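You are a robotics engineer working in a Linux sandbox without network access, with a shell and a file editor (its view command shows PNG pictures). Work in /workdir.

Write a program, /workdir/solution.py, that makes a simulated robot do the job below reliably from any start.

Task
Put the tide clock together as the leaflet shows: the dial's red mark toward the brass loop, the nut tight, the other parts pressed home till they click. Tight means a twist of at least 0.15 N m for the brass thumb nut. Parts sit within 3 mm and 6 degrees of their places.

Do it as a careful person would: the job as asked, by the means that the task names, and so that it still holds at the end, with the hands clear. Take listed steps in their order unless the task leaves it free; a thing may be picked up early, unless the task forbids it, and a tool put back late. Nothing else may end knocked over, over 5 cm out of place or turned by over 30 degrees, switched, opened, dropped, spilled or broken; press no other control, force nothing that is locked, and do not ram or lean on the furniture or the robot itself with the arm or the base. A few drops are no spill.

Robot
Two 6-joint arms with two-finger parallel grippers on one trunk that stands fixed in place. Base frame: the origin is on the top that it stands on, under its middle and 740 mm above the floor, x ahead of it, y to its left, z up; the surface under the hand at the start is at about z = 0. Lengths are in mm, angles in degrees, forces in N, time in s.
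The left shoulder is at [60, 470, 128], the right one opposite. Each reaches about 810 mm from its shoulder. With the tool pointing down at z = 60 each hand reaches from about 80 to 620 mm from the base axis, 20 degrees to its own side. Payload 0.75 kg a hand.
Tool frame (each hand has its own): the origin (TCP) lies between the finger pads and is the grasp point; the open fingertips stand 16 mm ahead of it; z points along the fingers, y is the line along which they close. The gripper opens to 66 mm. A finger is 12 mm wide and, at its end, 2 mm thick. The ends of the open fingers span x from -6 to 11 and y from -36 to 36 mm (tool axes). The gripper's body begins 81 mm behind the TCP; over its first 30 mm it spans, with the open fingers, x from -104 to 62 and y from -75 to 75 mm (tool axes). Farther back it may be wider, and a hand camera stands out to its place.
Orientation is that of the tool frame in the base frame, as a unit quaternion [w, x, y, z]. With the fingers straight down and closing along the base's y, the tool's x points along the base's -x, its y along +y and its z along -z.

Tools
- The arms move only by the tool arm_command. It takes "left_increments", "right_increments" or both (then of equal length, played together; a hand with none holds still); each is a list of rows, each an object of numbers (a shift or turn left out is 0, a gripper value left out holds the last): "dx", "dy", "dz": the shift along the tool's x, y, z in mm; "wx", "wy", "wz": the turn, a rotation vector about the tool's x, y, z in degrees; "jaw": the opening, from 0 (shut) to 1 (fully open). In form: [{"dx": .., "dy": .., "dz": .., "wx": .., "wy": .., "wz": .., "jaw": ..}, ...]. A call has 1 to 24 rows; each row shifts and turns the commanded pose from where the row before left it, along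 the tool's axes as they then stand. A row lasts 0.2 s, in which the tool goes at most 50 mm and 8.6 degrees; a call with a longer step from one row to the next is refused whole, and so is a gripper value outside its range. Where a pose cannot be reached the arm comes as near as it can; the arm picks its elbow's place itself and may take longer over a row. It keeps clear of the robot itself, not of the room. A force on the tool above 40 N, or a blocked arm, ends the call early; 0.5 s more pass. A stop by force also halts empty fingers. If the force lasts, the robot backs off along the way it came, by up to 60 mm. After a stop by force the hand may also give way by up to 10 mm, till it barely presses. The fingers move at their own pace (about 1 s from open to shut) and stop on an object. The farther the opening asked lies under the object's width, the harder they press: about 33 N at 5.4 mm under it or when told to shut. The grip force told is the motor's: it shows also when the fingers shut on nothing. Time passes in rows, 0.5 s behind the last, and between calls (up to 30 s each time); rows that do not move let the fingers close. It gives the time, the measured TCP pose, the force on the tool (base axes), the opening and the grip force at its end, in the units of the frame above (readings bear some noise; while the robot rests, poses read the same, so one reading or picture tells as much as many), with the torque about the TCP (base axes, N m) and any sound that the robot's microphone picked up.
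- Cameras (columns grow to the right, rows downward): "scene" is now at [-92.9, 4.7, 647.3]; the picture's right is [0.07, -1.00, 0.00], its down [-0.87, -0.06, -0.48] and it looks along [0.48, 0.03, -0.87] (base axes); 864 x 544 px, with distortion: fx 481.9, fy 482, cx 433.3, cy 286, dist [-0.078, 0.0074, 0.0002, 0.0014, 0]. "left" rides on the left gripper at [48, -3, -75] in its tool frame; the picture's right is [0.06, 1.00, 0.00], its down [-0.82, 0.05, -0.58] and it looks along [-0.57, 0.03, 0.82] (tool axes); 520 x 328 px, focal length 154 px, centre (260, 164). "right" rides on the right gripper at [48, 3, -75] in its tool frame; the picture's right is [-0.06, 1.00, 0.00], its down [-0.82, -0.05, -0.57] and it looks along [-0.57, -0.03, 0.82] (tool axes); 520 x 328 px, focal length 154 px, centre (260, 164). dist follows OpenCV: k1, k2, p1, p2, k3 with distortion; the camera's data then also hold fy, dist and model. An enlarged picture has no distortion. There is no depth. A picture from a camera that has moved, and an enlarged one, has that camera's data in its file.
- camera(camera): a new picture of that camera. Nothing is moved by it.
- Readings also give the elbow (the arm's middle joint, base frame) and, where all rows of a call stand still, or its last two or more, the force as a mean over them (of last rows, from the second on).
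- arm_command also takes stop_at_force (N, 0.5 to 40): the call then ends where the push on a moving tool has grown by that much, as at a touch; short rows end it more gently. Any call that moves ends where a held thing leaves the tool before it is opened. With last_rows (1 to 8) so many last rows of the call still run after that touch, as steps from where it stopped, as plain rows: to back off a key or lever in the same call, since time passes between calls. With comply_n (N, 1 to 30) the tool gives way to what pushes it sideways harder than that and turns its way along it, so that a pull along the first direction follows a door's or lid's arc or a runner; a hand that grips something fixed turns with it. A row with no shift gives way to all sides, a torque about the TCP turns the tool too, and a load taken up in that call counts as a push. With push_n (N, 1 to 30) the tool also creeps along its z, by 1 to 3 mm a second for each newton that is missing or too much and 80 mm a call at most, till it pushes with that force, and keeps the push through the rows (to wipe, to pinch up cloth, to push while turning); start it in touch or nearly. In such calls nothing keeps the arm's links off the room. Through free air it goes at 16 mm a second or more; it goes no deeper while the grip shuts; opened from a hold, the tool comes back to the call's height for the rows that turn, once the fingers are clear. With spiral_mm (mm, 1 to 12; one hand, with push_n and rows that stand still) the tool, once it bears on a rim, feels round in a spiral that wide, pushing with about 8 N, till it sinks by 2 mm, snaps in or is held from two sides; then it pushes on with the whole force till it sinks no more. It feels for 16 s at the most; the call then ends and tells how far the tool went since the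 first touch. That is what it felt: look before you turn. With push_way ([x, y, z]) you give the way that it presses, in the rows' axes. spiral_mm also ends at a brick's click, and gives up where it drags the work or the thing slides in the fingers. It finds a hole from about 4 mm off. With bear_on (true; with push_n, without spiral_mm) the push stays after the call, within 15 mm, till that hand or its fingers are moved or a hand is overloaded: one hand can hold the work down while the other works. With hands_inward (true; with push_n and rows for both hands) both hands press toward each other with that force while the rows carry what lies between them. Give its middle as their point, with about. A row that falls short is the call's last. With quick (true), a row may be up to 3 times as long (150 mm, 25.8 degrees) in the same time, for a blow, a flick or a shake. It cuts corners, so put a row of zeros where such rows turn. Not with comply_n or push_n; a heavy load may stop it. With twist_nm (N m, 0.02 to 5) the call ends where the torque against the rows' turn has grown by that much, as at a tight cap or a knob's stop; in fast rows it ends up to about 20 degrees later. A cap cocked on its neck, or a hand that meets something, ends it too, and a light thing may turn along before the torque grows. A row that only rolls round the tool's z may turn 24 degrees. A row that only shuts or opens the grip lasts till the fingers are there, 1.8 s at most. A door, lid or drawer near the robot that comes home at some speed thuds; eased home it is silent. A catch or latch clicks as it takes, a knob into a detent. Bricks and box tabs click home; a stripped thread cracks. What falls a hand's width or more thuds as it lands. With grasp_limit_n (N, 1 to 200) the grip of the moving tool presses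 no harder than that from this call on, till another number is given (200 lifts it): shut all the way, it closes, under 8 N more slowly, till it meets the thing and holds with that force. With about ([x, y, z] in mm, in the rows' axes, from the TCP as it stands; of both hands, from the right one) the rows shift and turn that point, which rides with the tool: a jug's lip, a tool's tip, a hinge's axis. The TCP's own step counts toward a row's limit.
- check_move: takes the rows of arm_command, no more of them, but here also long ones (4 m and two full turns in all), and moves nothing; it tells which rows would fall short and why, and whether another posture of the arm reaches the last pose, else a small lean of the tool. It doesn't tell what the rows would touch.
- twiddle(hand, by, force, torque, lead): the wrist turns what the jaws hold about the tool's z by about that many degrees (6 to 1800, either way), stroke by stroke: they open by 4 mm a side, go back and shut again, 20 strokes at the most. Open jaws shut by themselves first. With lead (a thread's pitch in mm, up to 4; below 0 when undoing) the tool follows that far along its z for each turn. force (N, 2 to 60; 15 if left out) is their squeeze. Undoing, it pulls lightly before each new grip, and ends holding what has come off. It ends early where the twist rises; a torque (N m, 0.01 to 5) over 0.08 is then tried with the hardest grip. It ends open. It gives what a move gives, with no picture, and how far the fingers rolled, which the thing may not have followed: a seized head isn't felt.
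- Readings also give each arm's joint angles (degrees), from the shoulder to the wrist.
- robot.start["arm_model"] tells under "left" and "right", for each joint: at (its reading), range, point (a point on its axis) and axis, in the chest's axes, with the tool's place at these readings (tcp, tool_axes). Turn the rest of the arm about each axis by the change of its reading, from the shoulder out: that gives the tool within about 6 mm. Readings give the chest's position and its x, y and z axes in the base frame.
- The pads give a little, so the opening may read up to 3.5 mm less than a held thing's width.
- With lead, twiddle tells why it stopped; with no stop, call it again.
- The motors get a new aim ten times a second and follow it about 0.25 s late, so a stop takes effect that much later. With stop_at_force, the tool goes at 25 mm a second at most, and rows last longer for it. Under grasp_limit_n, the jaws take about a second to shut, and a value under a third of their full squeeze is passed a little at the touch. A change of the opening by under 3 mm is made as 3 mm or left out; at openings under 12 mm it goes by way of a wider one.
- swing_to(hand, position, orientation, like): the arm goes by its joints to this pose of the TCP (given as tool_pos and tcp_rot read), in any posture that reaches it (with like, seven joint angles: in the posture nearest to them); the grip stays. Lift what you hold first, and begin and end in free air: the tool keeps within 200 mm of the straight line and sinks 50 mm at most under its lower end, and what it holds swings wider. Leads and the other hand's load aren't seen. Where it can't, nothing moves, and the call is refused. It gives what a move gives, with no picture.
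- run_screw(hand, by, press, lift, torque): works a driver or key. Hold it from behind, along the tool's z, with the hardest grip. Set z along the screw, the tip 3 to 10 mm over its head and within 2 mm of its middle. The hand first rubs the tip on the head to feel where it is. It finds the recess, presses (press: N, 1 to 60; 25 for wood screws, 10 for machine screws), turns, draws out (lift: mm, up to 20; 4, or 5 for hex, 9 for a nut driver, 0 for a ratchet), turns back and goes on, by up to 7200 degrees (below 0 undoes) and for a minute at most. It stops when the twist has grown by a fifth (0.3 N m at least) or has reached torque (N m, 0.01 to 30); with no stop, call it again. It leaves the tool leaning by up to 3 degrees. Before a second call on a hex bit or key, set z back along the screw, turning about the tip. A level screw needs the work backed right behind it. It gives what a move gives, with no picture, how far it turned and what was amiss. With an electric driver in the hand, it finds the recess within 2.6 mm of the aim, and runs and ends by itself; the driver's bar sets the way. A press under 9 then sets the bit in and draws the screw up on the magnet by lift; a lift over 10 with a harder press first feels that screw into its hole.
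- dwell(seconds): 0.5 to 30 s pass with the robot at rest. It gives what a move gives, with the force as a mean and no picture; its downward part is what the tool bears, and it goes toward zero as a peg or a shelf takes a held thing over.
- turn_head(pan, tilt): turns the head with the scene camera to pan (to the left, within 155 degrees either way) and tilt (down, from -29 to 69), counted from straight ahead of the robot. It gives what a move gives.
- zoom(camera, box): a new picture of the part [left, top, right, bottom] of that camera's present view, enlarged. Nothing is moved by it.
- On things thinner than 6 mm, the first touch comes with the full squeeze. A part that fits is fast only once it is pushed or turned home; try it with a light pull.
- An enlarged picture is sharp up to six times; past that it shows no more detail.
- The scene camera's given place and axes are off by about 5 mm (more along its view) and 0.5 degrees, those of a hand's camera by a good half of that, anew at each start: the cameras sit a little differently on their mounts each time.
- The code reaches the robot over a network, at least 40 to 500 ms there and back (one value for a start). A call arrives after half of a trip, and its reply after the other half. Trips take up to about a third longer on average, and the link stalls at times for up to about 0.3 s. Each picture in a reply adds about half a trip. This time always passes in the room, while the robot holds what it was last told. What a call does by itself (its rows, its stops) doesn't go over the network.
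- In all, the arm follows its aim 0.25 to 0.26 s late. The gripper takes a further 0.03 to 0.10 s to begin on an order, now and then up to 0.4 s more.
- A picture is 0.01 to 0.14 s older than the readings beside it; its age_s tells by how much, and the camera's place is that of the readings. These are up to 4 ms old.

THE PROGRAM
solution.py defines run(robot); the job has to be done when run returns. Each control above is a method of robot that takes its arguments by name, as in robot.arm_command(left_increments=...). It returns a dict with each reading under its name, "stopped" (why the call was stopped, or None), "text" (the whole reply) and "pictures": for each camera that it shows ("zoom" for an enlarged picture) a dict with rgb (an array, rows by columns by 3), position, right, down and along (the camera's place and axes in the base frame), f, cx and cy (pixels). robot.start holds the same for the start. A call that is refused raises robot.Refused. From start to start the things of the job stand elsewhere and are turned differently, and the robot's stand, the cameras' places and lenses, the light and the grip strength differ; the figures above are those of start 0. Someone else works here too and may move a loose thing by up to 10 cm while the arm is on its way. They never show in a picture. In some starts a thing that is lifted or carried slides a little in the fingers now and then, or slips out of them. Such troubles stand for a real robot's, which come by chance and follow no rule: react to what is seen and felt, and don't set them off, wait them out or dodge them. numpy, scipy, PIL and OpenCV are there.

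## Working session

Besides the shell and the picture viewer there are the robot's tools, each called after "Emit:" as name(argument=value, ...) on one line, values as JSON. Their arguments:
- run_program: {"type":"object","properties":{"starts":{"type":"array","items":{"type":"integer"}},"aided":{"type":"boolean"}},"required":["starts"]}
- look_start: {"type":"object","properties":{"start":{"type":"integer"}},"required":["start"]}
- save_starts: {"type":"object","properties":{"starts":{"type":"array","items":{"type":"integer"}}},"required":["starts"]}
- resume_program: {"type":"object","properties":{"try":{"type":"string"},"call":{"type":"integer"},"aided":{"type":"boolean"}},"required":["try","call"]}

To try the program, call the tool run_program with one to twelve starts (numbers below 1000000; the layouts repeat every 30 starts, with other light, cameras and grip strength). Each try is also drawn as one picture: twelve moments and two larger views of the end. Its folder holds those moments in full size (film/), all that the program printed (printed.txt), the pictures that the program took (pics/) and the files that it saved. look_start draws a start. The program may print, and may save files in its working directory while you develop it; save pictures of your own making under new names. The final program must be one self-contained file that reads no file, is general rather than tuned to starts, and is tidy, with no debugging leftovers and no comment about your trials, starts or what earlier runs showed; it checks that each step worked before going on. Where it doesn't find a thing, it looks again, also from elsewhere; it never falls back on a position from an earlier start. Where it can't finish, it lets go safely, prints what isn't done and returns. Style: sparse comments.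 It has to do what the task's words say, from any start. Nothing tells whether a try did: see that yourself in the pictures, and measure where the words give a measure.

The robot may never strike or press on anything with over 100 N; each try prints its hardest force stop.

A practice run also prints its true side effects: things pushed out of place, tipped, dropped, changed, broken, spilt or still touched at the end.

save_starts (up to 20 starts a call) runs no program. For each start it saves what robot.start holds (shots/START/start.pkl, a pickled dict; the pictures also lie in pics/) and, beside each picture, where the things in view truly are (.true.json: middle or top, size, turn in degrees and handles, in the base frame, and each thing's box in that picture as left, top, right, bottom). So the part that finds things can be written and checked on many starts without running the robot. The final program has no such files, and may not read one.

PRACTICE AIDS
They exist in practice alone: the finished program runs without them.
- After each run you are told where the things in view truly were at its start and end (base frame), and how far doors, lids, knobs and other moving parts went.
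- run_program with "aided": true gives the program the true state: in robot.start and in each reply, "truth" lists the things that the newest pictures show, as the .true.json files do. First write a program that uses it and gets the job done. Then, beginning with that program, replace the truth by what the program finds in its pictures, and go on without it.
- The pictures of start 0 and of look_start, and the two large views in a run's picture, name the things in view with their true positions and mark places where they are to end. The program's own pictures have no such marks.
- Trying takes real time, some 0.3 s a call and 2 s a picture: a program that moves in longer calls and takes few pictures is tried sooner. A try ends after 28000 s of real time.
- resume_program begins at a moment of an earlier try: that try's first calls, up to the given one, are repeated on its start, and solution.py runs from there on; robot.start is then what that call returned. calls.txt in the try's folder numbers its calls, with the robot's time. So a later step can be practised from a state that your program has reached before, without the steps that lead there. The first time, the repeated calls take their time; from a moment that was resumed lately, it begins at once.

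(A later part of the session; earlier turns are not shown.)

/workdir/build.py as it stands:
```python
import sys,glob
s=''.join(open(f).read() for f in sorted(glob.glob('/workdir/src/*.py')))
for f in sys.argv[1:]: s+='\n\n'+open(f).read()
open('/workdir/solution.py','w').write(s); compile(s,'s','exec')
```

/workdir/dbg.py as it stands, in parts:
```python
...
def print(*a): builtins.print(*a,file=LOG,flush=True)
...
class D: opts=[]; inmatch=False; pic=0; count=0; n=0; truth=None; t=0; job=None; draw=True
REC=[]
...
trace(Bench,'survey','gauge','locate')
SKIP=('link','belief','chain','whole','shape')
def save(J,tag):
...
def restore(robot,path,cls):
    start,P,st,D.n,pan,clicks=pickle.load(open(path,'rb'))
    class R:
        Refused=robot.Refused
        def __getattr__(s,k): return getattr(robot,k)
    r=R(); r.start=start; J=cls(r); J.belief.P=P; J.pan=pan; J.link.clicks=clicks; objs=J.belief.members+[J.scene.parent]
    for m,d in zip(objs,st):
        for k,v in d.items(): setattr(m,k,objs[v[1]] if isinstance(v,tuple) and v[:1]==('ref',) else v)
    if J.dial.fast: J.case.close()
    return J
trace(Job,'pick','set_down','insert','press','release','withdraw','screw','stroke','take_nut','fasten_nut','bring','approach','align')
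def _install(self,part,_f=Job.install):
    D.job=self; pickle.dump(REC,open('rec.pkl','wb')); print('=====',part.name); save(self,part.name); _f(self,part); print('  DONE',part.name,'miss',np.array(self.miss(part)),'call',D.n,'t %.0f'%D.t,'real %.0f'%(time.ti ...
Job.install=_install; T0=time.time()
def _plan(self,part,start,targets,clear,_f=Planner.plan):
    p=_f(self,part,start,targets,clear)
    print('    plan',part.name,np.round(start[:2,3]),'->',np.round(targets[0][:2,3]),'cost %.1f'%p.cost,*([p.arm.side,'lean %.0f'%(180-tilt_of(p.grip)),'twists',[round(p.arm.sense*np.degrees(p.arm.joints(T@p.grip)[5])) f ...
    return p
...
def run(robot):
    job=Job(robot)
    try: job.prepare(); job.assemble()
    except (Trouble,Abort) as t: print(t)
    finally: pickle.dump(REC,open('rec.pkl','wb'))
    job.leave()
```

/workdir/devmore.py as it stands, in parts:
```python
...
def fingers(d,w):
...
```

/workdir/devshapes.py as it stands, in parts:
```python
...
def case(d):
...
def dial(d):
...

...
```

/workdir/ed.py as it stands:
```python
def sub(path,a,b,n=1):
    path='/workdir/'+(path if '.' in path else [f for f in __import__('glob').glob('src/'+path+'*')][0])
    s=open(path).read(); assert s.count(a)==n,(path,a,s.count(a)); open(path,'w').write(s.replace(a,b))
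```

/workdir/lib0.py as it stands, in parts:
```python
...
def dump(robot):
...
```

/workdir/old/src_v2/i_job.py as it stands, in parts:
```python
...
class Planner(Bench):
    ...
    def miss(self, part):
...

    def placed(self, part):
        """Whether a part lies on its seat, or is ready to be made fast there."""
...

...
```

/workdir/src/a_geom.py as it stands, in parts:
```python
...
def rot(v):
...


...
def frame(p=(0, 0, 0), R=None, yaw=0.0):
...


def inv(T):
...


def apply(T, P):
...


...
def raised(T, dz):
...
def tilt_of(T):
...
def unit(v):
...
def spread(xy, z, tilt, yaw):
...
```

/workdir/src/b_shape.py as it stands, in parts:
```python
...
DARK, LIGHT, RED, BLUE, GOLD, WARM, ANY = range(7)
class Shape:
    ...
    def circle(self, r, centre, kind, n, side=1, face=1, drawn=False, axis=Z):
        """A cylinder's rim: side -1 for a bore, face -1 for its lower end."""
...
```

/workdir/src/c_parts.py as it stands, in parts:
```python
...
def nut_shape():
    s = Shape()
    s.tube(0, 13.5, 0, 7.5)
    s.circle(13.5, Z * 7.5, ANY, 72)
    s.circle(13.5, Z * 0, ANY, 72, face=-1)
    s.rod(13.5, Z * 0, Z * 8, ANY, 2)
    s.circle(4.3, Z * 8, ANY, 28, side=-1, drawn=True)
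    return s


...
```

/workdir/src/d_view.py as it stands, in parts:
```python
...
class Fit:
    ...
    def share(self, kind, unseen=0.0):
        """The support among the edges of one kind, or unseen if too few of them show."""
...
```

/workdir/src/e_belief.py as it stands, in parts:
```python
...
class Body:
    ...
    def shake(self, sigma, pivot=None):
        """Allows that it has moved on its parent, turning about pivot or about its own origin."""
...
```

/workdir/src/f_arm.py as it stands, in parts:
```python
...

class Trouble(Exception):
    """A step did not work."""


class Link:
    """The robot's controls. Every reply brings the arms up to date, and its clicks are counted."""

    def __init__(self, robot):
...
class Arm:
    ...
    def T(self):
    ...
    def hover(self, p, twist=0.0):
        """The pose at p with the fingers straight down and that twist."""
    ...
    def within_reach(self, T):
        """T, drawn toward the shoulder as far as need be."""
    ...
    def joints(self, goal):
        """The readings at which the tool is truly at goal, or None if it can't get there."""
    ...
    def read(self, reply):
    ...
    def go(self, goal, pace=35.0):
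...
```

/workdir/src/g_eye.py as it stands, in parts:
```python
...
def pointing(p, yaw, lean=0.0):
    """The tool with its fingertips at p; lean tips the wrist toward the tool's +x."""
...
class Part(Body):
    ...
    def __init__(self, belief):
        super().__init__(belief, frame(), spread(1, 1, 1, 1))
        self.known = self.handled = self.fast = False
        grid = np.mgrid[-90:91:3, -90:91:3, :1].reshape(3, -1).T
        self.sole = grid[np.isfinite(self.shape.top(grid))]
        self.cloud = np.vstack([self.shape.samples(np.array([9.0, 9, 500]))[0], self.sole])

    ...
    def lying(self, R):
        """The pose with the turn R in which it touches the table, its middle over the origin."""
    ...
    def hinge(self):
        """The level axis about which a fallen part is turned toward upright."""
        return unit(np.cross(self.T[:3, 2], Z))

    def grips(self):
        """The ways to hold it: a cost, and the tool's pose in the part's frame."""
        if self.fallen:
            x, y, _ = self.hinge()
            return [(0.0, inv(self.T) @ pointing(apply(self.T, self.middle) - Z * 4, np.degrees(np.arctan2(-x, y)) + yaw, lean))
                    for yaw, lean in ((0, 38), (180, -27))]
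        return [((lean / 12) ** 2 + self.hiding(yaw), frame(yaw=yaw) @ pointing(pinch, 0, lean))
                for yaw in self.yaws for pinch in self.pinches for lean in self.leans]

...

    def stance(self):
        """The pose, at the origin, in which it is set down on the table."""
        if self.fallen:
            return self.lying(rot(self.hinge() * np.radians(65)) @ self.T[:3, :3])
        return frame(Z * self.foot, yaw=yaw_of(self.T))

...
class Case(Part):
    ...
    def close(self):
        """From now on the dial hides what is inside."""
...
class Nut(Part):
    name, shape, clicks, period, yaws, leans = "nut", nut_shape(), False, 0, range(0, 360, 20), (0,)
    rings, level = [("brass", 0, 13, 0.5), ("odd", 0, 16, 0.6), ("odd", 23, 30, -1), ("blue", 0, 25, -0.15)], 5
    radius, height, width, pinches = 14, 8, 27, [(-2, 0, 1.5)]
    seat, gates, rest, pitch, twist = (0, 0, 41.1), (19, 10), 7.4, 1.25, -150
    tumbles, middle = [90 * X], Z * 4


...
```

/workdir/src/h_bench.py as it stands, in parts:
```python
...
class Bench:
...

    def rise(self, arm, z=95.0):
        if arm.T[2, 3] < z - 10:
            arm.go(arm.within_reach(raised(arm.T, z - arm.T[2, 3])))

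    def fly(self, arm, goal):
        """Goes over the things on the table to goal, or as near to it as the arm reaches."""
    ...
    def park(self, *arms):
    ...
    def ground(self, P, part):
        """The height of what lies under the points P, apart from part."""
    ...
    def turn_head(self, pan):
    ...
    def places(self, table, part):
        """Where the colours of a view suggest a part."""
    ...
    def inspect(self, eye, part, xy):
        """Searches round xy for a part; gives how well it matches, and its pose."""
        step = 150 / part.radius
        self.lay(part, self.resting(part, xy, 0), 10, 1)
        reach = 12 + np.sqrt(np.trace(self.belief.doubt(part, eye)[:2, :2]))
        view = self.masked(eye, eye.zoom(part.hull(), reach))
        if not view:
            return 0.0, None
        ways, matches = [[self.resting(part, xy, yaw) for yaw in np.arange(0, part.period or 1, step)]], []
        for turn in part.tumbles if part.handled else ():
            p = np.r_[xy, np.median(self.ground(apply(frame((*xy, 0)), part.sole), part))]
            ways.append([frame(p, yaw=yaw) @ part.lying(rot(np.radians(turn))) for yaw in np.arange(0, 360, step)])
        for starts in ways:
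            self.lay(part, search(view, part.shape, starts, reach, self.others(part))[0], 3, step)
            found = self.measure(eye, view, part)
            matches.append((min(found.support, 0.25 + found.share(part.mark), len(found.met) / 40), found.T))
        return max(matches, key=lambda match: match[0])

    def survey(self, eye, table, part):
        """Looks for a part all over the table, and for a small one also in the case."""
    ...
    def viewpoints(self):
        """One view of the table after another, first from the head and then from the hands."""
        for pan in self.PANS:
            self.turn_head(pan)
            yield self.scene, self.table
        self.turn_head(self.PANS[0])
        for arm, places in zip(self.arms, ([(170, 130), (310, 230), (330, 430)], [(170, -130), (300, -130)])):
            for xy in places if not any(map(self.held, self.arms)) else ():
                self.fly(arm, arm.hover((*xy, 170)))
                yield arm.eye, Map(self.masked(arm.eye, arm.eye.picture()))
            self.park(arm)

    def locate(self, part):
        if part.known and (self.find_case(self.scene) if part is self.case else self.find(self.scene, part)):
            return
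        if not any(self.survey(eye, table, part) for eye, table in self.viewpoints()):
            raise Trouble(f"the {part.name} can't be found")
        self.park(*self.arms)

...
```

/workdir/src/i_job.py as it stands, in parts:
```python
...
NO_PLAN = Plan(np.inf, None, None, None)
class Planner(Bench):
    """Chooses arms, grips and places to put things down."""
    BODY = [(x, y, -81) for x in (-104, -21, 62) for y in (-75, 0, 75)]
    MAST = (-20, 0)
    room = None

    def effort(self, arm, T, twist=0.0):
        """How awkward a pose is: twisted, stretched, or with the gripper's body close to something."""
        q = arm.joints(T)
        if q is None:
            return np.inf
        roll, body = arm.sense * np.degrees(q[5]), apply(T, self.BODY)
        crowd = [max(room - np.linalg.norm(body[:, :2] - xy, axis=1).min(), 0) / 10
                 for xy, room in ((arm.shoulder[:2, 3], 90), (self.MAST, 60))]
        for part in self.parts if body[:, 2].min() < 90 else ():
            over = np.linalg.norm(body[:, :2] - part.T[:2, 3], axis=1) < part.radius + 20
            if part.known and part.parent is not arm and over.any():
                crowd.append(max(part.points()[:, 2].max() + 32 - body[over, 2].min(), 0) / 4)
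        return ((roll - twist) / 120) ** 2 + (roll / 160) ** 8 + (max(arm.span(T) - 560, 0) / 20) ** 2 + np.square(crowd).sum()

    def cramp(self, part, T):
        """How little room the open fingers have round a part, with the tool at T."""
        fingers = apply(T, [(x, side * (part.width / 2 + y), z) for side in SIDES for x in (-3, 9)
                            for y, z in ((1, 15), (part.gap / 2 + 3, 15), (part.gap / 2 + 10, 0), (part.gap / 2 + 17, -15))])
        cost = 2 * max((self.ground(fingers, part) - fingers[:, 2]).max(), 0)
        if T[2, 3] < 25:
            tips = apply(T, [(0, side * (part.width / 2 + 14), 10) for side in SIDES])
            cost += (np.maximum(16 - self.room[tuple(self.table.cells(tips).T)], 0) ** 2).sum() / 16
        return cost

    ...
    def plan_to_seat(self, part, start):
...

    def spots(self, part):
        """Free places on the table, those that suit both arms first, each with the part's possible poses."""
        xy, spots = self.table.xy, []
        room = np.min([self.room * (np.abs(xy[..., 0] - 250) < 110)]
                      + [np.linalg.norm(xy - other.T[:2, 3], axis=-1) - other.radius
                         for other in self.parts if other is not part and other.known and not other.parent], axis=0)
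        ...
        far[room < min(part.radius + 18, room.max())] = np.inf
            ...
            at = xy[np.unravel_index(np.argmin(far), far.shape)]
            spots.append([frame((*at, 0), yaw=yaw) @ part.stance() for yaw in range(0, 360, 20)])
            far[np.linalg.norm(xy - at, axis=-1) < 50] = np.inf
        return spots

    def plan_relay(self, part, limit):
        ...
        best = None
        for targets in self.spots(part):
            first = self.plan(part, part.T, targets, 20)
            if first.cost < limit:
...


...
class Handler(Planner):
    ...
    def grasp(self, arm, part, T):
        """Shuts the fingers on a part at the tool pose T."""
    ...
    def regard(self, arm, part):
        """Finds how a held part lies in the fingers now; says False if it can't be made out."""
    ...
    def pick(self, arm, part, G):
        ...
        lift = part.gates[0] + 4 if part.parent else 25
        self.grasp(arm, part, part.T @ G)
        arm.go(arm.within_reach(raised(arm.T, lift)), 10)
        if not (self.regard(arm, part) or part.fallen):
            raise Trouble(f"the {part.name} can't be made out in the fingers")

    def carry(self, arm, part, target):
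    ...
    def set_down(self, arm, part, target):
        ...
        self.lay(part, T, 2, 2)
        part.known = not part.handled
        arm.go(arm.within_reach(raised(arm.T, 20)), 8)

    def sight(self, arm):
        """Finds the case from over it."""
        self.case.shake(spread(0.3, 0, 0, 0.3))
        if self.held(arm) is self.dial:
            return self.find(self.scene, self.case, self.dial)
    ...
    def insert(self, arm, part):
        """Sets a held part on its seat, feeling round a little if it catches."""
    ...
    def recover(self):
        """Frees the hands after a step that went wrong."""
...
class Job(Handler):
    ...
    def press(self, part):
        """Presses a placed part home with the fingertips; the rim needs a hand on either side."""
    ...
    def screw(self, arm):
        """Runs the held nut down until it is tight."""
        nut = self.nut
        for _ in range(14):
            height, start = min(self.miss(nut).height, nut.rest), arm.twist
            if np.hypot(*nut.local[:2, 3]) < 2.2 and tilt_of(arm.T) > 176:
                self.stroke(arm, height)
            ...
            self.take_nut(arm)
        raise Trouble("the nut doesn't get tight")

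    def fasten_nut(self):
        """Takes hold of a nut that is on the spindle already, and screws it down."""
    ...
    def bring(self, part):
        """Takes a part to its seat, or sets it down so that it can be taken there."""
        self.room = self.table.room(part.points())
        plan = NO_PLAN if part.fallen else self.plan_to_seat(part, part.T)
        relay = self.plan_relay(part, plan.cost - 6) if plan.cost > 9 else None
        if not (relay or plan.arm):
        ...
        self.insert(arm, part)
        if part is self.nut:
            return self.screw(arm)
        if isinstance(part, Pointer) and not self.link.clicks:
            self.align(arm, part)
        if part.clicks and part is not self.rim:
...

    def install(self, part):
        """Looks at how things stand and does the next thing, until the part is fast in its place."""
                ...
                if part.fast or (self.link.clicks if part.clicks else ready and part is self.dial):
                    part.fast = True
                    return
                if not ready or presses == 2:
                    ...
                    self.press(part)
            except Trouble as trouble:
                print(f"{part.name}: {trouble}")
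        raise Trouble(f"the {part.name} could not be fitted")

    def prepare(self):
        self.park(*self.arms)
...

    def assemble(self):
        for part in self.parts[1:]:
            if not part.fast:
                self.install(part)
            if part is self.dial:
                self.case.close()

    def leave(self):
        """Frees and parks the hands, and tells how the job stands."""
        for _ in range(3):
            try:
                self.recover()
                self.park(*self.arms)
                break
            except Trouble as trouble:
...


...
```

View /workdir/v/a.png

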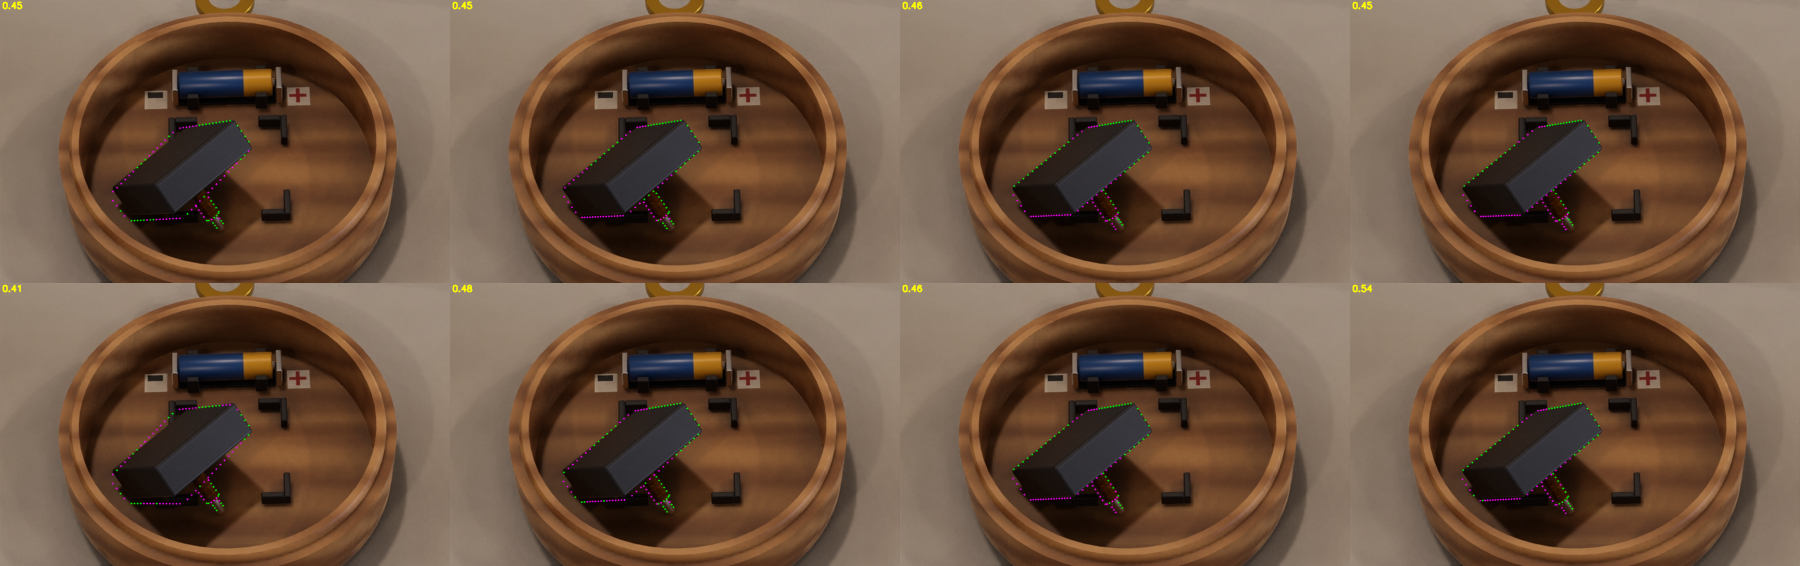

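```bash
cd /workdir && cat > x.py <<'EOF'
from ed import sub
# nut outline: the same from both sides
sub('c_','''    s.circle(4.3, Z * 8, ANY, 28, side=-1, drawn=True)
''','''    s.circle(4.3, Z * 8, ANY, 28, side=-1, drawn=True)
    s.circle(4.3, Z * -0.5, ANY, 28, side=-1, face=-1, drawn=True)
''')
sub('f_','''class Trouble(Exception):
    """A step did not work."""
''','''class Trouble(Exception):
    """A step did not work, and may be tried again."""


class Failure(Exception):
    """The job can't be finished."""
''')
sub('g_','''        self.known = self.handled = self.fast = False
''','''        self.known = self.handled = self.fast = False
        self.tries, self.presses, self.fumbles = 0, 0, []
''')
sub('g_','''        return unit(np.cross(self.T[:3, 2], Z))
''','''        return unit(np.cross(self.T[:3, 2], Z)) if tilt_of(self.T) < 165 else self.T[:3, 0]
''')
sub('g_','''            x, y, _ = self.hinge()
            return [(0.0, inv(self.T) @ pointing(apply(self.T, self.middle) - Z * 4, np.degrees(np.arctan2(-x, y)) + yaw, lean))
                    for yaw, lean in ((0, 38), (180, -27))]
''','''            (x, y, _), p = self.hinge(), apply(self.T, self.middle)
            p[2], across = max(p[2], 7.5) - 3, np.degrees(np.arctan2(-x, y))
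            return [((lean / 48) ** 2, inv(self.T) @ pointing(p, across + yaw, lean) @ frame(4 * Z))
                    for yaw in (0, 180) for lean in (0, 20, -20, 48, -36)]
''')
sub('g_','''    def stance(self):
        """The pose, at the origin, in which it is set down on the table."""
        if self.fallen:
            return self.lying(rot(self.hinge() * np.radians(65)) @ self.T[:3, :3])
''','''    def stance(self, righting):
        """The pose, at the origin, in which it is set down; a fallen part is turned that far toward upright."""
        if self.fallen:
            return self.lying(rot(self.hinge() * np.radians(righting)) @ self.T[:3, :3])
''')
sub('g_','''    tumbles, middle = [90 * X], Z * 4
''','''    tumbles, middle, threaded = [90 * X], Z * 3.75, False

    def turn_over(self):
        """Its two faces look alike, but only one takes the thread."""
        self.local = self.local @ frame(2 * self.middle, rot(X * np.pi))
''')
sub('h_','''            matches.append((min(found.support, 0.25 + found.share(part.mark), len(found.met) / 40), found.T))
''','''            matches.append((min(found.support, 0.25 + found.share(part.mark)) * min(len(found.met) / 50, 1), found.T))
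''')
sub('h_','''            for xy in places if not any(map(self.held, self.arms)) else ():
                self.fly(arm, arm.hover((*xy, 170)))
''','''            if self.case.known:
                places.insert(0, self.case.T[:2, 3] + 35 * unit(arm.shoulder[:2, 3] - self.case.T[:2, 3]))
            for xy in places if not any(map(self.held, self.arms)) else ():
                self.fly(arm, arm.hover((*xy, 150)))
''')
sub('h_','''        if not any(self.survey(eye, table, part) for eye, table in self.viewpoints()):
            raise Trouble(f"the {part.name} can't be found")
''','''        axis = part.T[:3, 2]
        if not any(self.survey(eye, table, part) for eye, table in self.viewpoints()):
            raise Trouble(f"the {part.name} can't be found")
        if part is self.nut and part.T[:3, 2] @ axis < -0.5:
            part.turn_over()
''')
sub('i_','''        q = arm.joints(T)
        if q is None:
            return np.inf
        roll, body = arm.sense * np.degrees(q[5]), apply(T, self.BODY)
        crowd = [max(room - np.linalg.norm(body[:, :2] - xy, axis=1).min(), 0) / 10
                 for xy, room in ((arm.shoulder[:2, 3], 90), (self.MAST, 60))]
''','''        body = apply(T, self.BODY)
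        q = arm.joints(T) if body[:, 2].min() > 34 else None
        if q is None:
            return np.inf
        roll = arm.sense * np.degrees(q[5])
        crowd = [max(room - np.linalg.norm(body[:, :2] - xy, axis=1).min(), 0) / 10
                 for xy, room in ((arm.shoulder[:2, 3], 90), (self.MAST, 60))]
''')
sub('i_','''        """How little room the open fingers have round a part, with the tool at T."""
''','''        """How little room the open fingers have round a part with the tool at T, as seen and as felt."""
''')
sub('i_','''        cost = 2 * max((self.ground(fingers, part) - fingers[:, 2]).max(), 0)
''','''        cost = 2 * max((self.ground(fingers, part) - fingers[:, 2]).max(), 0)
        cost += sum(4 * (way @ T[:3, 1]) ** 8 for way in part.fumbles)
''')
sub('i_','''    def spots(self, part):
''','''    def spots(self, part, righting=0):
''')
sub('i_','''part.stance() for''','''part.stance(righting) for''')
sub('i_','''        for targets in self.spots(part):
            first''','''        for targets in self.spots(part, 0 if self.in_case(part) else self.RIGHTING):
            first''')
sub('i_','''    MAST = (-20, 0)
''','''    MAST, RIGHTING = (-20, 0), 84
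''')
sub('h_','''    def rise(self, arm''','''    def in_case(self, part):
        return np.linalg.norm((part.T - self.case.T)[:2, 3]) < 85

    def rise(self, arm''')
sub('i_','''        self.grasp(arm, part, part.T @ G)
        arm.go(arm.within_reach(raised(arm.T, lift)), 10)
        if not (self.regard(arm, part) or part.fallen):
            raise Trouble(f"the {part.name} can't be made out in the fingers")
''','''        part.fumbles.append(arm.T[:3, 1])
        self.grasp(arm, part, part.T @ G)
        part.fumbles.clear()
        arm.go(arm.within_reach(raised(arm.T, lift)), 10)
        if not (self.regard(arm, part) or part.fallen):
            raise Trouble(f"the {part.name} can't be made out in the fingers")
''')
sub('i_','''        part.known = not part.handled
        arm.go(arm.within_reach(raised(arm.T, 20)), 8)
''','''        part.known = not part.handled
        arm.go(arm.within_reach(raised(arm.T, 20)), 8)
        if part is self.nut:
            # The dial is loose until the nut holds it, so it is checked again.
            self.dial.fast = False
            self.dial.shake(spread(0.1, 0, 0, 5))
''')
sub('i_','''        for _ in range(14):
            height, start = min(self.miss(nut).height, nut.rest), arm.twist
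''','''        for _ in range(20):
            height, start = min(self.miss(nut).height, nut.rest), arm.twist
            nut.threaded |= height > nut.rest / 2
            if not nut.threaded:
                nut.turn_over()
                raise Trouble("the nut slides over the thread, so it is upside down")
''')
sub('i_','''        raise Trouble("the nut doesn't get tight")''','''        raise Failure("the nut doesn't get tight")''')
sub('i_','''        plan = NO_PLAN if part.fallen else self.plan_to_seat(part, part.T)
''','''        direct = not (part.fallen or part is self.nut and self.in_case(part))
        plan = self.plan_to_seat(part, part.T) if direct else NO_PLAN
''')
sub('i_','''        if part is self.nut:
            return self.screw(arm)
''','''        if part is self.nut:
            part.threaded = False
            return self.screw(arm)
''')
s=open('src/i_job.py').read()
a=s.index('    def install(self, part):'); b=s.index('    def prepare(self):')
s=s[:a]+'''    def advance(self, part):
        """Looks at how things stand and does the next thing toward making the part fast in its place."""
        self.recover()
        self.park(*self.arms)
        self.turn_head(self.pan)
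        if not part.known:
            self.locate(part)
        self.locate(self.case)
        if not part.parent or part is self.dial:
            self.locate(part)
        ready = part.parent is self.case and self.placed(part)
        if self.link.clicks if part.clicks else ready and part is self.dial:
            part.fast, self.link.clicks = True, 0
        elif not ready or part.presses == 2:
            part.presses = 0
            self.bring(part)
        elif part is self.nut:
            self.fasten_nut()
        else:
            part.presses += 1
            self.press(part)

'''+s[b:]
a=s.index('    def assemble(self):'); b=s.index('    def leave(self):')
s=s[:a]+'''    def assemble(self):
        while not self.rim.fast:
            part = next(part for part in self.parts[1:] if not part.fast)
            part.tries += 1
            if part.tries > 16:
                raise Failure(f"the {part.name} could not be fitted")
            try:
                self.advance(part)
            except (Trouble, ValueError, cv2.error) as trouble:
                print(f"{part.name}: {trouble}")
            if self.dial.fast:
                self.case.close()

'''+s[b:]
s=s.replace('''    except Trouble as trouble:
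        print(trouble)
    job.leave()''','''    except (Trouble, Failure) as trouble:
        print(trouble)
    job.leave()''')
open('src/i_job.py','w').write(s)
EOF
python3 x.py; grep -n "clicks" src/i_job.py
```

```text
160:        stuck, clicks, height = 0, self.link.clicks, offset(arm.T @ tip, goal)[2]
162:            if stuck == 2 or height < floor + 0.8 or self.link.clicks > clicks:
222:                if height > max(floor, part.rest) + part.slack and not self.link.clicks:
249:        self.mount(part, *((0, 0.15) if self.link.clicks or not part.rest else (height, 1)))
260:            part.known = self.link.clicks > 0 or part in (self.case, self.nut)
266:            if part and (self.link.clicks or self.placed(part)):
287:        """Bears down harder and harder until something clicks or the hands have sunk by depth."""
291:            if self.link.clicks or sunk > depth:
323:        self.mount(part, *((0, 0.15) if self.link.clicks else (part.rest / 2, 1 + part.rest / 2)))
401:        if isinstance(part, Pointer) and not self.link.clicks:
403:        if part.clicks and part is not self.rim:
419:        if self.link.clicks if part.clicks else ready and part is self.dial:
420:            part.fast, self.link.clicks = True, 0
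```

```bash
cd /workdir && cat > x.py <<'EOF'
from ed import sub
sub('i_','''            part.fast, self.link.clicks = True, 0
''','''            part.fast = True
''')
sub('i_','''            if self.dial.fast:
                self.case.close()
''','''            if part.fast:
                self.link.clicks = 0
            if self.dial.fast:
                self.case.close()
''')
s=open('dbg.py').read()
a=s.index('def _install'); b=s.index('def _plan')
s=s[:a]+'''def _advance(self,part,_f=Job.advance):
    D.job=self; pickle.dump(REC,open('rec.pkl','wb')); print('=====',part.name,part.tries); save(self,'%s%d'%(part.name,part.tries)); _f(self,part)
    if part.fast: print('  DONE',part.name,'miss',np.array(self.miss(part)),'call',D.n,'t %.0f'%D.t,'real %.0f'%(time.time()-T0))
Job.advance=_advance; T0=time.time()
'''+s[b:]
s=s.replace("except (Trouble,Abort) as t","except (Trouble,Failure,Abort) as t").replace("if J.dial.fast: J.case.close()","if J.dial.fast: J.case.close()\n    J.link('dwell',seconds=0.5)")
s=s.replace("SKIP=('link','belief','chain','whole','shape')","SKIP=('link','belief','chain','whole','shape','cloud','sole','table')").replace("for k,v in d.items(): setattr(m,k,","for k,v in d.items():\n            if k not in SKIP: setattr(m,k,")
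s=s.replace("def _plan(self,part,start,targets,clear,_f=Planner.plan):\n    p=_f(self,part,start,targets,clear)\n    print('    plan',part.name,np.round(start[:2,3]),'->',np.round(targets[0][:2,3]),'cost %.1f'%p.cost,*([p.arm.side,'lean %.0f'%(180-tilt_of(p.grip)),","def _plan(self,part,start,targets,clear,_f=Planner.plan):\n    p=_f(self,part,start,targets,clear)\n    print('    plan',part.name,np.round(start[:2,3]),'->',np.round(targets[0][:2,3]),'cost %.1f'%p.cost,*([p.arm.side,'lean %.0f %.0f'%(180-tilt_of(start@p.grip),180-tilt_of(p.target@p.grip)),")
open('dbg.py','w').write(s)
EOF
python3 x.py; sed -n '/def save/,/^trace(Job/p' dbg.py; grep -n "CHECKPOINT nut" runs/033_start4[459]/log.txt; sed -n '276,284p' runs/033_start49/calls.txt
cat > e2.py <<'EOF'
def run(robot):
    J=restore(robot,'/workdir/runs/033_start49/ck_nut.pkl',Job)
    for a in J.arms: a.aim=a.q
    J.nut.known=False; J.nut.handled=True
    try: J.assemble()
    except (Trouble,Failure,Abort) as t: print(t)
    J.leave()
EOF
python3 build.py dbg.py e2.py
```

```text
def save(J,tag):
    objs=J.belief.members+[J.scene.parent]; nm={id(m):i for i,m in enumerate(objs)}
    st=[{k:(('ref',nm[id(v)]) if id(v) in nm else v) for k,v in m.__dict__.items() if k not in SKIP} for m in objs]
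    pickle.dump((J.link.start,J.belief.P,st,D.n,J.pan,J.link.clicks),open('ck_%s.pkl'%tag,'wb')); print('CHECKPOINT',tag,'call',D.n)
def restore(robot,path,cls):
    start,P,st,D.n,pan,clicks=pickle.load(open(path,'rb'))
    class R:
        Refused=robot.Refused
        def __getattr__(s,k): return getattr(robot,k)
    r=R(); r.start=start; J=cls(r); J.belief.P=P; J.pan=pan; J.link.clicks=clicks; objs=J.belief.members+[J.scene.parent]
    for m,d in zip(objs,st):
        for k,v in d.items():
            if k not in SKIP: setattr(m,k,objs[v[1]] if isinstance(v,tuple) and v[:1]==('ref',) else v)
    if J.dial.fast: J.case.close()
    J.link('dwell',seconds=0.5)
    return J
trace(Job,'pick','set_down','insert','press','release','withdraw','screw','stroke','take_nut','fasten_nut','bring','approach','align')
runs/033_start44/log.txt:325:CHECKPOINT nut call 335
runs/033_start45/log.txt:271:CHECKPOINT nut call 273
runs/033_start49/log.txt:255:CHECKPOINT nut call 255
276 333.9 s arm_command
277 336.5 s arm_command
278 337.7 s arm_command
279 337.8 s camera
280 338.1 s camera
281 338.3 s zoom
282 339.0 s zoom
283 339.4 s zoom
284 342.5 s arm_command
```

Emit:
resume_program(try="033_start49", call=278, aided=true)

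```text
start 49: the program ran to its end; ended at 1306 s after 774 calls; force stops 0; side effects: none; picture: runs/034_start49/film.png
truly, at the start (base frame, mm): tide clock case middle [413.0, 11.0, 21.0], turned -90.0 degrees; tide dial middle [334.0, 196.0, 6.0], turned -172.0 degrees; clock cell middle [220.0, -47.0, 7.0], turned -58.0 degrees; clock movement middle [252.0, 31.0, 23.0], turned 15.0 degrees; brass thumb nut middle [316.0, 345.0, 4.0], turned -49.0 degrees; red clock hand middle [106.0, -34.0, 6.0], turned 60.0 degrees; blue clock rim middle [416.0, -189.0, 9.0], turned -89.0 degrees; cell cradle middle [255.0, -115.0, 7.0], turned -90.0 degrees; leaflet middle [639.0, 20.0, 133.0], turned -90.0 degrees; green hopper middle [455.0, -375.0, 25.0], turned -90.0 degrees; white sleeve middle [360.0, -390.0, 11.0], turned -90.0 degrees; grounds tray middle [260.0, -409.0, 19.0], turned -180.0 degrees; cone burr middle [370.0, -470.0, 13.0], turned -90.0 degrees
truly, at the end (base frame, mm): tide clock case middle [410.0, 16.0, 21.0], turned -92.0 degrees; tide dial middle [395.0, 16.0, 35.0], turned -91.0 degrees; clock cell middle [445.0, 15.0, 20.0], turned -92.0 degrees; clock movement middle [395.0, 16.0, 35.0], turned -91.0 degrees; brass thumb nut middle [395.0, 16.0, 45.0], turned -59.0 degrees; red clock hand middle [414.0, 15.0, 57.0], turned -91.0 degrees; blue clock rim middle [395.0, 16.0, 45.0], turned -100.0 degrees; grounds tray middle [260.0, -409.0, 19.0], turned -180.0 degrees; white sleeve middle [360.0, -390.0, 11.0], turned -90.0 degrees; cell cradle middle [255.0, -115.0, 7.0], turned -90.0 degrees; cone burr middle [370.0, -470.0, 13.0], turned -90.0 degrees; green hopper middle [455.0, -375.0, 25.0], turned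 -90.0 degrees; ring burr middle [460.0, -470.0, 10.0], turned -90.0 degrees; table mill box middle [420.0, -590.0, 95.0], turned -90.0 degrees
undone []
```

```bash
cd /workdir && sed -n '1,/DONE nut/p' runs/034_start49/log.txt | grep -v -E "      (step|roll)|CHECKP|probe BAD|case sup|## (release|take_nut|stroke)" | cut -c1-185 | head -150
```

```text
===== nut 1
  ## locate nut call 257 t 339
  ## survey scene  nut call 258 t 339
    look 1 scene nut sup 0.95 mark 0.95 n 104 chi 2 [-0.6 -0.4 1.8 | 0.1 0.6 0.0] at [341.6 256.8   1.8] 0.0 tilt 1 probe  TRUE [342. 258.   0.] 19.0 180
    look 2 scene nut sup 0.74 mark 0.74 n 104 chi 2 [0.4 0.3 0.6 | -4.4 7.9 1.8] at [333.  251.8  14.1] 119.6 tilt 99 probe  TRUE [342. 258.   0.] 19.0 180
    look 3 scene nut sup 0.92 mark 0.92 n 104 chi 2 [-1.2 -0.7 1.6 | -0.2 0.3 0.0] at [340.5 256.1   3.4] 0.0 tilt 1   TRUE [342. 258.   0.] 19.0 180
  ## locate case call 260 t 339
    look 4 scene dial sup 0.99 mark 1.00 n 166 chi 2 [0.2 -0.1 0.1 | 0.0 -0.1 0.0] at [400.4  10.9  28.9] -89.7 tilt 0   TRUE [398.  11.  29.] -90.0 0
  ## bring nut call 261 t 339
    plan nut [340. 256.] -> [400.  12.] cost 2.6 left lean 1 0 twists [3, -124] span 591
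  ## pick left nut  call 261 t 339
    look 6 left nut sup 0.65 mark 0.65 n 104 chi 13 [3.1 1.1 -4.4 | -0.1 -0.9 -0.0] at [343.5 257.2  -1. ] 0.0 tilt 0   TRUE [342. 258.   0.] 19.0 180
    look 7 left nut sup 0.74 mark 0.74 n 104 chi 8 [0.3 -0.2 -1.3 | -0.1 -0.3 0.0] at [343.7 257.5  -2. ] 0.0 tilt 0   TRUE [342. 258.   0.] 19.0 180
    grasp nut 26.8 [-1.4 -2.0 0.5 | 0.7 0.8 -0.2]
    look 8 left nut sup 0.94 mark 0.94 n 83 chi 10 [-0.3 0.3 1.8 | 1.0 0.6 -0.0] at [342.3 256.2  23.2] 0.0 tilt 1   TRUE [341. 256.  23.] 18.0 180
    held True [0.4 0.1 -1.5 | -0.4 1.2 0.0] w 26.8
  ## insert left nut call 281 t 364
  ## approach left nut call 281 t 364
    look 9 left dial sup 0.88 mark 1.00 n 115 chi 1 [0.1 -0.2 0.0 | -0.0 0.1 0.1] at [400.5  10.7  28.8] -89.6 tilt 0   TRUE [398.  11.  29.] -90.0 0
    look 11 left nut sup 0.87 mark 0.87 n 84 chi 3 [0.1 0.0 0.5 | 0.3 -0.6 0.0] at [403.6  11.7  70. ] 109.8 tilt 1   TRUE [401.  12.  69.] 128.0 178
    held True [-0.0 -0.1 -0.4 | 0.5 -0.5 -0.0] w 26.8
    look 12 left dial sup 0.91 mark -1.00 n 97 chi 0 [0.2 0.1 0.1 | -0.0 0.0 0.0] at [400.6  10.9  28.9] -89.6 tilt 0   TRUE [398.  11.  29.] -90.0 0
    look 14 left nut sup 0.90 mark 0.90 n 84 chi 1 [0.0 -0.1 0.2 | -0.1 -0.4 0.0] at [400.7   9.4  63.1] 110.5 tilt 0   TRUE [398.   9.  63.] 129.0 180
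    held True [0.1 -0.1 -0.2 | 0.4 -0.0 0.0] w 26.8
    >> 317 arm_command left hand out of reach, approached as far as the arm can: row 1 (row 1: the arm is stretched; short by 16.0 mm and 2.0 degrees)
    look 15 left dial sup 0.90 mark 1.00 n 149 chi 2 [0.5 -0.5 0.4 | -0.0 -0.0 -0.0] at [401.1  10.4  29.2] -89.6 tilt 0   TRUE [398.  11.  29.] -90.0 0
    look 17 left nut sup 0.87 mark 0.87 n 84 chi 0 [0.0 -0.0 0.1 | 0.0 0.0 0.0] at [404.3   6.3  99.3] 110.2 tilt 0   TRUE [402.   7.  99.] 129.0 179
    held True [0.0 -0.0 -0.1 | -0.0 -0.0 -0.0] w 26.8
    look 18 left dial sup 0.94 mark 1.00 n 139 chi 6 [0.4 -0.1 0.8 | -0.0 0.0 0.1] at [401.1  10.5  29.7] -89.5 tilt 0   TRUE [398.  11.  29.] -90.0 0
    look 20 left nut sup 0.86 mark 0.86 n 84 chi 0 [0.0 -0.1 0.1 | 0.1 -0.1 0.0] at [408.8   1.9 101.3] 110.3 tilt 2   TRUE [406.   2. 100.] 129.0 179
    held True [0.1 -0.0 -0.1 | 0.1 -0.1 -0.0] w 26.8
    look 21 left dial sup 0.88 mark 1.00 n 144 chi 1 [-0.3 -0.2 0.3 | -0.0 0.0 0.1] at [400.7  10.5  29.2] -89.5 tilt 0   TRUE [398.  11.  29.] -90.0 0
    look 23 left nut sup 0.93 mark 0.93 n 83 chi 1 [-0.1 -0.1 0.0 | -0.3 0.3 -0.0] at [403.    6.6  96.8] 110.0 tilt 1   TRUE [400.   7.  96.] 128.0 179
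    held True [0.1 0.0 -0.0 | -0.1 0.4 0.0] w 26.8
  ## screw left call 538 t 678
nut: the nut slides over the thread, so it is upside down
===== nut 2
  ## set_down left nut  call 539 t 679
    look 24 left nut sup 0.83 mark 0.83 n 83 chi 1 [0.0 -0.0 0.1 | 0.0 -0.3 0.0] at [235.8  46.2  71.8] -130.7 tilt 178   TRUE [234.  47.  63.] -11.0 178
    held True [-0.0 0.0 -0.1 | -0.3 -0.1 -0.0] w 26.8
  ## locate nut call 569 t 722
  ## survey scene  nut call 570 t 722
    look 25 scene nut sup 0.99 mark 0.99 n 104 chi 1 [-0.5 -0.0 1.7 | 0.9 -1.4 0.0] at [234.8  38.9   1.7] 0.0 tilt 2 probe 
    look 27 scene nut sup 0.98 mark 0.98 n 104 chi 0 [-0.8 -0.1 1.5 | -0.2 0.5 -0.0] at [234.   38.8   3.2] 0.0 tilt 1  
  ## locate case call 572 t 722
    look 29 scene movement sup 0.50 mark 0.20 n 16 chi 1 [0.0 -0.1 -0.0 | 0.0 0.0 0.0] at [400.3  11.4  11.4] -89.8 tilt 0  BAD
  ## bring nut call 573 t 722
    plan nut [234.  39.] -> [205.  -4.] cost 1.6 left lean 36 48 twists [-98, -116] span 446
  ## pick left nut  call 573 t 722
    look 30 left nut sup 0.97 mark 0.97 n 104 chi 5 [2.0 0.6 -2.5 | 0.1 -0.5 0.0] at [235.9  39.3   8.2] -121.2 tilt 178  
    look 31 left nut sup 0.87 mark 0.87 n 104 chi 0 [-0.1 0.1 0.0 | 0.2 0.1 0.0] at [235.3  38.9   8.2] -108.3 tilt 178  
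    grasp nut 38.7 [0.1 -1.6 2.1 | 0.3 1.0 -0.1]
nut: the fingers don't get round the nut
===== dial 1
  ## locate case call 605 t 770
    look 33 scene movement sup 0.56 mark 0.40 n 16 chi 1 [0.0 -0.1 -0.0 | 0.0 0.0 0.0] at [400.2  11.4  11.4] -89.8 tilt 0  BAD
  ## locate dial call 606 t 770
    look 34 scene dial sup 0.99 mark 1.00 n 167 chi 1 [0.0 0.1 -0.0 | -0.0 -0.0 -0.1] at [400.5  10.7  28.9] -89.7 tilt 0  
  DONE dial miss [0.88 0.15 0.03 0.18] call 607 t 770 real 674
===== nut 3
  ## locate case call 608 t 770
    look 35 scene dial sup 0.98 mark 1.00 n 167 chi 1 [0.0 0.0 -0.0 | -0.0 -0.0 0.0] at [400.5  10.6  28.9] -89.7 tilt 0  
  ## bring nut call 609 t 770
    plan nut [235.  39.] -> [205.  -4.] cost 5.6 left lean 36 48 twists [-98, -116] span 446
    plan nut [235.  39.] -> [165.  34.] cost 5.6 left lean 36 48 twists [-98, -123] span 412
    plan nut [235.  39.] -> [255. -16.] cost 5.6 left lean 36 48 twists [-98, -111] span 460
    plan nut [235.  39.] -> [240.  34.] cost 5.6 left lean 36 48 twists [-98, -117] span 360
    plan nut [235.  39.] -> [217. -54.] cost 5.6 left lean 36 48 twists [-98, -113] span 550
    plan nut [235.  39.] -> [142.  79.] cost 5.6 left lean 36 48 twists [-98, -127] span 317
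  ## pick left nut  call 609 t 770
    look 37 left nut sup 0.98 mark 0.98 n 104 chi 1 [0.2 0.3 0.1 | 0.1 0.0 0.0] at [235.5  39.1   8.3] -103.2 tilt 178  
    look 38 left nut sup 0.88 mark 0.88 n 104 chi 1 [0.1 -0.3 0.2 | -0.0 0.0 -0.0] at [235.4  38.5   8.4] -104.1 tilt 178  
    grasp nut 26.3 [-0.2 -0.1 0.6 | 0.6 0.4 -0.5]
    look 39 left nut sup 0.97 mark 0.97 n 86 chi 2 [-0.0 0.6 -0.3 | -1.3 0.4 -0.0] at [236.   40.5  32. ] -176.4 tilt 179   TRUE [234.  41.  24.] -12.0 179
    held True [-0.6 0.0 -0.1 | -0.3 1.3 -0.2] w 26.3
  ## set_down left nut  call 626 t 794
    look 40 left nut sup 0.92 mark 0.92 n 85 chi 2 [-0.4 0.0 0.0 | -0.0 -0.2 0.6] at [206.7  -1.5  92.3] -100.4 tilt 93   TRUE [209.  -1.  76.] -98.0 92
    held True [0.2 -0.0 -0.3 | -0.5 -0.3 -0.3] w 26.3
===== dial 2
  ## locate case call 643 t 824
    look 42 scene movement sup 0.56 mark 0.40 n 16 chi 0 [0.0 -0.0 -0.0 | 0.0 0.0 0.0] at [400.3  11.4  11.4] -89.8 tilt 0  BAD TRUE [398.  12.  11.] -90.0 0
  ## locate dial call 644 t 824
    look 43 scene dial sup 0.99 mark 1.00 n 167 chi 0 [0.0 -0.0 -0.0 | -0.0 -0.0 0.0] at [400.5  10.6  28.9] -89.7 tilt 0   TRUE [398.  11.  29.] -90.0 0
  DONE dial miss [0.89 0.14 0.06 0.21] call 645 t 824 real 725
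===== nut 4
  ## locate nut call 646 t 824
  ## survey scene  nut call 647 t 824
    look 45 scene nut sup 0.92 mark 0.92 n 104 chi 1 [1.4 0.5 -1.4 | 0.1 0.3 3.3] at [210.3   0.7  12.1] -99.6 tilt 90 probe  TRUE [203.   2.  -1.] -100.0 90
    look 46 scene nut sup 0.92 mark 0.92 n 104 chi 1 [0.9 -0.0 -2.0 | 0.0 0.2 -0.1] at [211.3   0.7  10.1] -99.7 tilt 90   TRUE [203.   2.  -1.] -100.0 90
  ## locate case call 649 t 824
    look 47 scene dial sup 0.98 mark 1.00 n 167 chi 0 [0.0 0.0 -0.0 | -0.0 -0.0 -0.0] at [400.5  10.6  28.9] -89.7 tilt 0   TRUE [398.  11.  29.] -90.0 0
  ## bring nut call 650 t 824
    plan nut [204.   2.] -> [222.   0.] cost 47.2 right lean 48 36 twists [-124, -59] span 540
    plan nut [204.   2.] -> [165.  38.] cost 48.1 left lean 48 36 twists [130, -116] span 329
    plan nut [204.   2.] -> [215.  50.] cost 48.1 left lean 48 36 twists [130, -104] span 337
    plan nut [204.   2.] -> [260. -35.] cost 48.5 right lean 48 36 twists [-124, -38] span 580
    plan nut [204.   2.] -> [142.  83.] cost 48.1 left lean 48 36 twists [130, -105] span 281
    plan nut [204.   2.] -> [262.  68.] cost 48.1 left lean 48 36 twists [130, -97] span 347
  ## pick right nut  call 650 t 824
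  ## gauge right call 650 t 824
    look 49 right rim sup 1.00 mark 1.00 n 149 chi 3 [-7.4 10.5 1.3 | 2.9 0.8 -1.1] at [ 412.2 -178.4    1.3] -1.1 tilt 3   TRUE [ 416. -189.    0.] -89.0 0
    look 50 right rim sup 0.94 mark 0.94 n 160 chi 1 [0.2 -0.5 0.1 | 0.1 -0.0 0.5] at [ 418.5 -190.7    0.1] 0.5 tilt 0   TRUE [ 416. -189.    0.] -89.0 0
    look 51 right rim sup 0.96 mark 0.96 n 140 chi 3 [0.4 -0.1 -0.1 | 0.2 -0.3 0.9] at [ 418.7 -190.5   -0.1] 0.9 tilt 0   TRUE [ 416. -189.    0.] -89.0 0
    look 52 right nut sup 0.80 mark 0.80 n 104 chi 10 [-0.3 4.0 2.4 | -0.0 -0.7 -0.5] at [202.5   4.7  12.6] -100.3 tilt 90   TRUE [203.   2.  -1.] -100.0 90
    look 53 right nut sup 0.88 mark 0.88 n 104 chi 8 [0.9 -0.1 1.2 | 0.5 0.1 -0.1] at [200.8   1.1  14.5] -100.3 tilt 90   TRUE [203.   2.  -1.] -100.0 90
    grasp nut 26.8 [-0.1 0.9 -0.4 | -0.2 -0.1 -0.3]
    look 54 right nut sup 0.78 mark 0.78 n 82 chi 1 [-0.1 -0.1 0.1 | -0.3 -1.7 0.3] at [199.6   0.9  34.6] -100.4 tilt 89   TRUE [203.   2.  20.] -101.0 90
    held True [-0.1 0.1 -0.0 | -0.2 1.7 -0.2] w 26.8
  ## set_down right nut  call 672 t 861
    look 55 right nut sup 0.81 mark 0.81 n 83 chi 1 [0.6 -0.2 -1.6 | -1.3 -3.3 0.6] at [221.5   3.1  73.8] -118.2 tilt 4 slip6  TRUE [221.   5.  73.] -115.0 9
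    held True [-0.3 -0.1 1.7 | 0.7 3.5 -0.1] w 26.8
===== dial 3
  ## locate case call 689 t 891
    look 57 scene movement sup 0.56 mark 0.40 n 16 chi 1 [0.0 -0.1 -0.0 | 0.0 0.0 0.0] at [398.2   9.6  11.4] -90.2 tilt 0  BAD TRUE [398.  12.  11.] -90.0 0
  ## locate dial call 690 t 891
    look 58 scene dial sup 0.99 mark 1.00 n 167 chi 0 [0.0 -0.0 -0.0 | -0.0 -0.0 -0.0] at [398.4   8.8  28.9] -90.1 tilt 0   TRUE [398.  11.  29.] -90.0 0
  DONE dial miss [0.89 0.15 0.07 0.21] call 691 t 891 real 785
===== nut 5
  ## locate nut call 692 t 891
  ## survey scene  nut call 693 t 891
    look 59 scene nut sup 0.98 mark 0.98 n 104 chi 2 [-0.8 0.2 3.2 | 0.4 -0.7 0.0] at [222.2   0.5   3.2] 0.0 tilt 1 probe  TRUE [224.   2.   0.] -117.0 0
    look 61 scene nut sup 0.97 mark 0.97 n 104 chi 0 [-0.5 -0.0 1.1 | 0.1 0.2 0.0] at [221.7   0.5   4.3] -0.0 tilt 1   TRUE [224.   2.   0.] -117.0 0
  ## locate case call 695 t 891
    look 62 scene dial sup 0.99 mark 1.00 n 166 chi 0 [0.0 -0.0 -0.0 | -0.0 -0.0 0.0] at [398.4   8.8  28.9] -90.1 tilt 0   TRUE [398.  11.  29.] -90.0 0
  ## bring nut call 696 t 891
    plan nut [222.   0.] -> [398.  10.] cost 2.6 left lean 1 0 twists [8, -124] span 591
  ## pick left nut  call 696 t 891
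    look 64 left nut sup 0.71 mark 0.71 n 104 chi 9 [2.1 -0.1 -4.0 | -1.0 -0.5 -0.0] at [223.8   0.4   0.3] -0.0 tilt 1   TRUE [224.   2.   0.] -117.0 0
    look 65 left nut sup 0.81 mark 0.81 n 104 chi 2 [-0.0 0.2 0.3 | 0.4 -0.0 0.0] at [223.6   0.5   0.8] -0.0 tilt 1   TRUE [224.   2.   0.] -117.0 0
    grasp nut 26.7 [0.8 -0.8 -0.7 | -0.5 -0.1 0.0]
    look 66 left nut sup 0.81 mark 0.81 n 83 chi 1 [0.1 -0.0 0.1 | 1.0 0.5 0.0] at [223.    4.6  20.1] 0.1 tilt 2   TRUE [223.   6.  19.] -117.0 1
    held True [-0.0 0.0 -0.1 | 0.3 1.0 0.0] w 26.7
  ## insert left nut call 719 t 922
  ## approach left nut call 719 t 922
    look 67 left dial sup 0.90 mark 1.00 n 131 chi 1 [-0.5 0.0 0.0 | -0.0 0.1 0.0] at [398.    8.8  28.9] -90.1 tilt 0   TRUE [398.  11.  29.] -90.0 0
    look 69 left nut sup 0.86 mark 0.86 n 83 chi 0 [-0.1 0.0 0.2 | 0.1 0.1 -0.0] at [397.8   9.   76.1] 89.5 tilt 0   TRUE [398.  11.  75.] -28.0 1
    held True [0.1 0.0 -0.2 | -0.1 0.1 0.0] w 26.7
    look 70 left dial sup 0.92 mark 1.00 n 121 chi 1 [0.2 0.1 -0.2 | -0.0 0.0 0.0] at [398.5   9.   28.7] -90.1 tilt 0   TRUE [398.  11.  29.] -90.0 0
    look 72 left nut sup 0.83 mark 0.83 n 83 chi 1 [-0.1 0.0 0.2 | 0.2 -0.1 0.0] at [396.7   7.8  61.8] 89.5 tilt 1   TRUE [397.  10.  61.] -28.0 1
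    held True [0.1 0.0 -0.2 | -0.2 -0.1 0.0] w 26.7
  ## screw left call 746 t 955
    look 73 left dial sup 0.93 mark 1.00 n 123 chi 2 [-0.4 1.5 -0.0 | 0.0 0.0 -0.5] at [398.   10.4  28.9] -90.5 tilt 0   TRUE [398.  12.  29.] -90.0 0
    look 75 left nut sup 0.83 mark 0.83 n 98 chi 11 [0.1 -1.1 -0.1 | 0.1 -0.0 0.1] at [397.9   9.9  47.6] -91.2 tilt 0   TRUE [399.  11.  48.] 106.0 0
    grasp nut 26.8 [0.3 1.1 -0.8 | 0.6 0.3 0.1]
    look 76 left dial sup 0.94 mark 1.00 n 100 chi 7 [-1.7 2.5 0.1 | -0.0 -0.0 -1.4] at [396.3  12.5  29. ] -91.8 tilt 0   TRUE [396.  14.  29.] -92.0 0
    look 78 left nut sup 0.88 mark 0.88 n 97 chi 13 [0.1 -1.0 -0.1 | -0.1 -0.1 0.1] at [396.4  11.8  46.5] -92.3 tilt 0   TRUE [396.  14.  47.] 143.0 0
    grasp nut 26.8 [0.3 -1.0 -0.8 | -0.5 -0.4 0.0]
    look 79 left dial sup 0.94 mark 1.00 n 114 chi 2 [-0.5 0.9 -0.3 | -0.0 -0.0 0.3] at [395.9  13.   28.6] -91.5 tilt 0   TRUE [396.  15.  29.] -91.0 0
    look 81 left nut sup 0.73 mark 0.73 n 97 chi 5 [0.1 -0.6 0.0 | 0.0 -0.0 0.1] at [395.9  12.5  45.4] -91.8 tilt 0   TRUE [396.  14.  46.] -179.0 0
    grasp nut 26.1 [0.3 -0.7 -0.6 | -0.3 -0.3 0.0]
```

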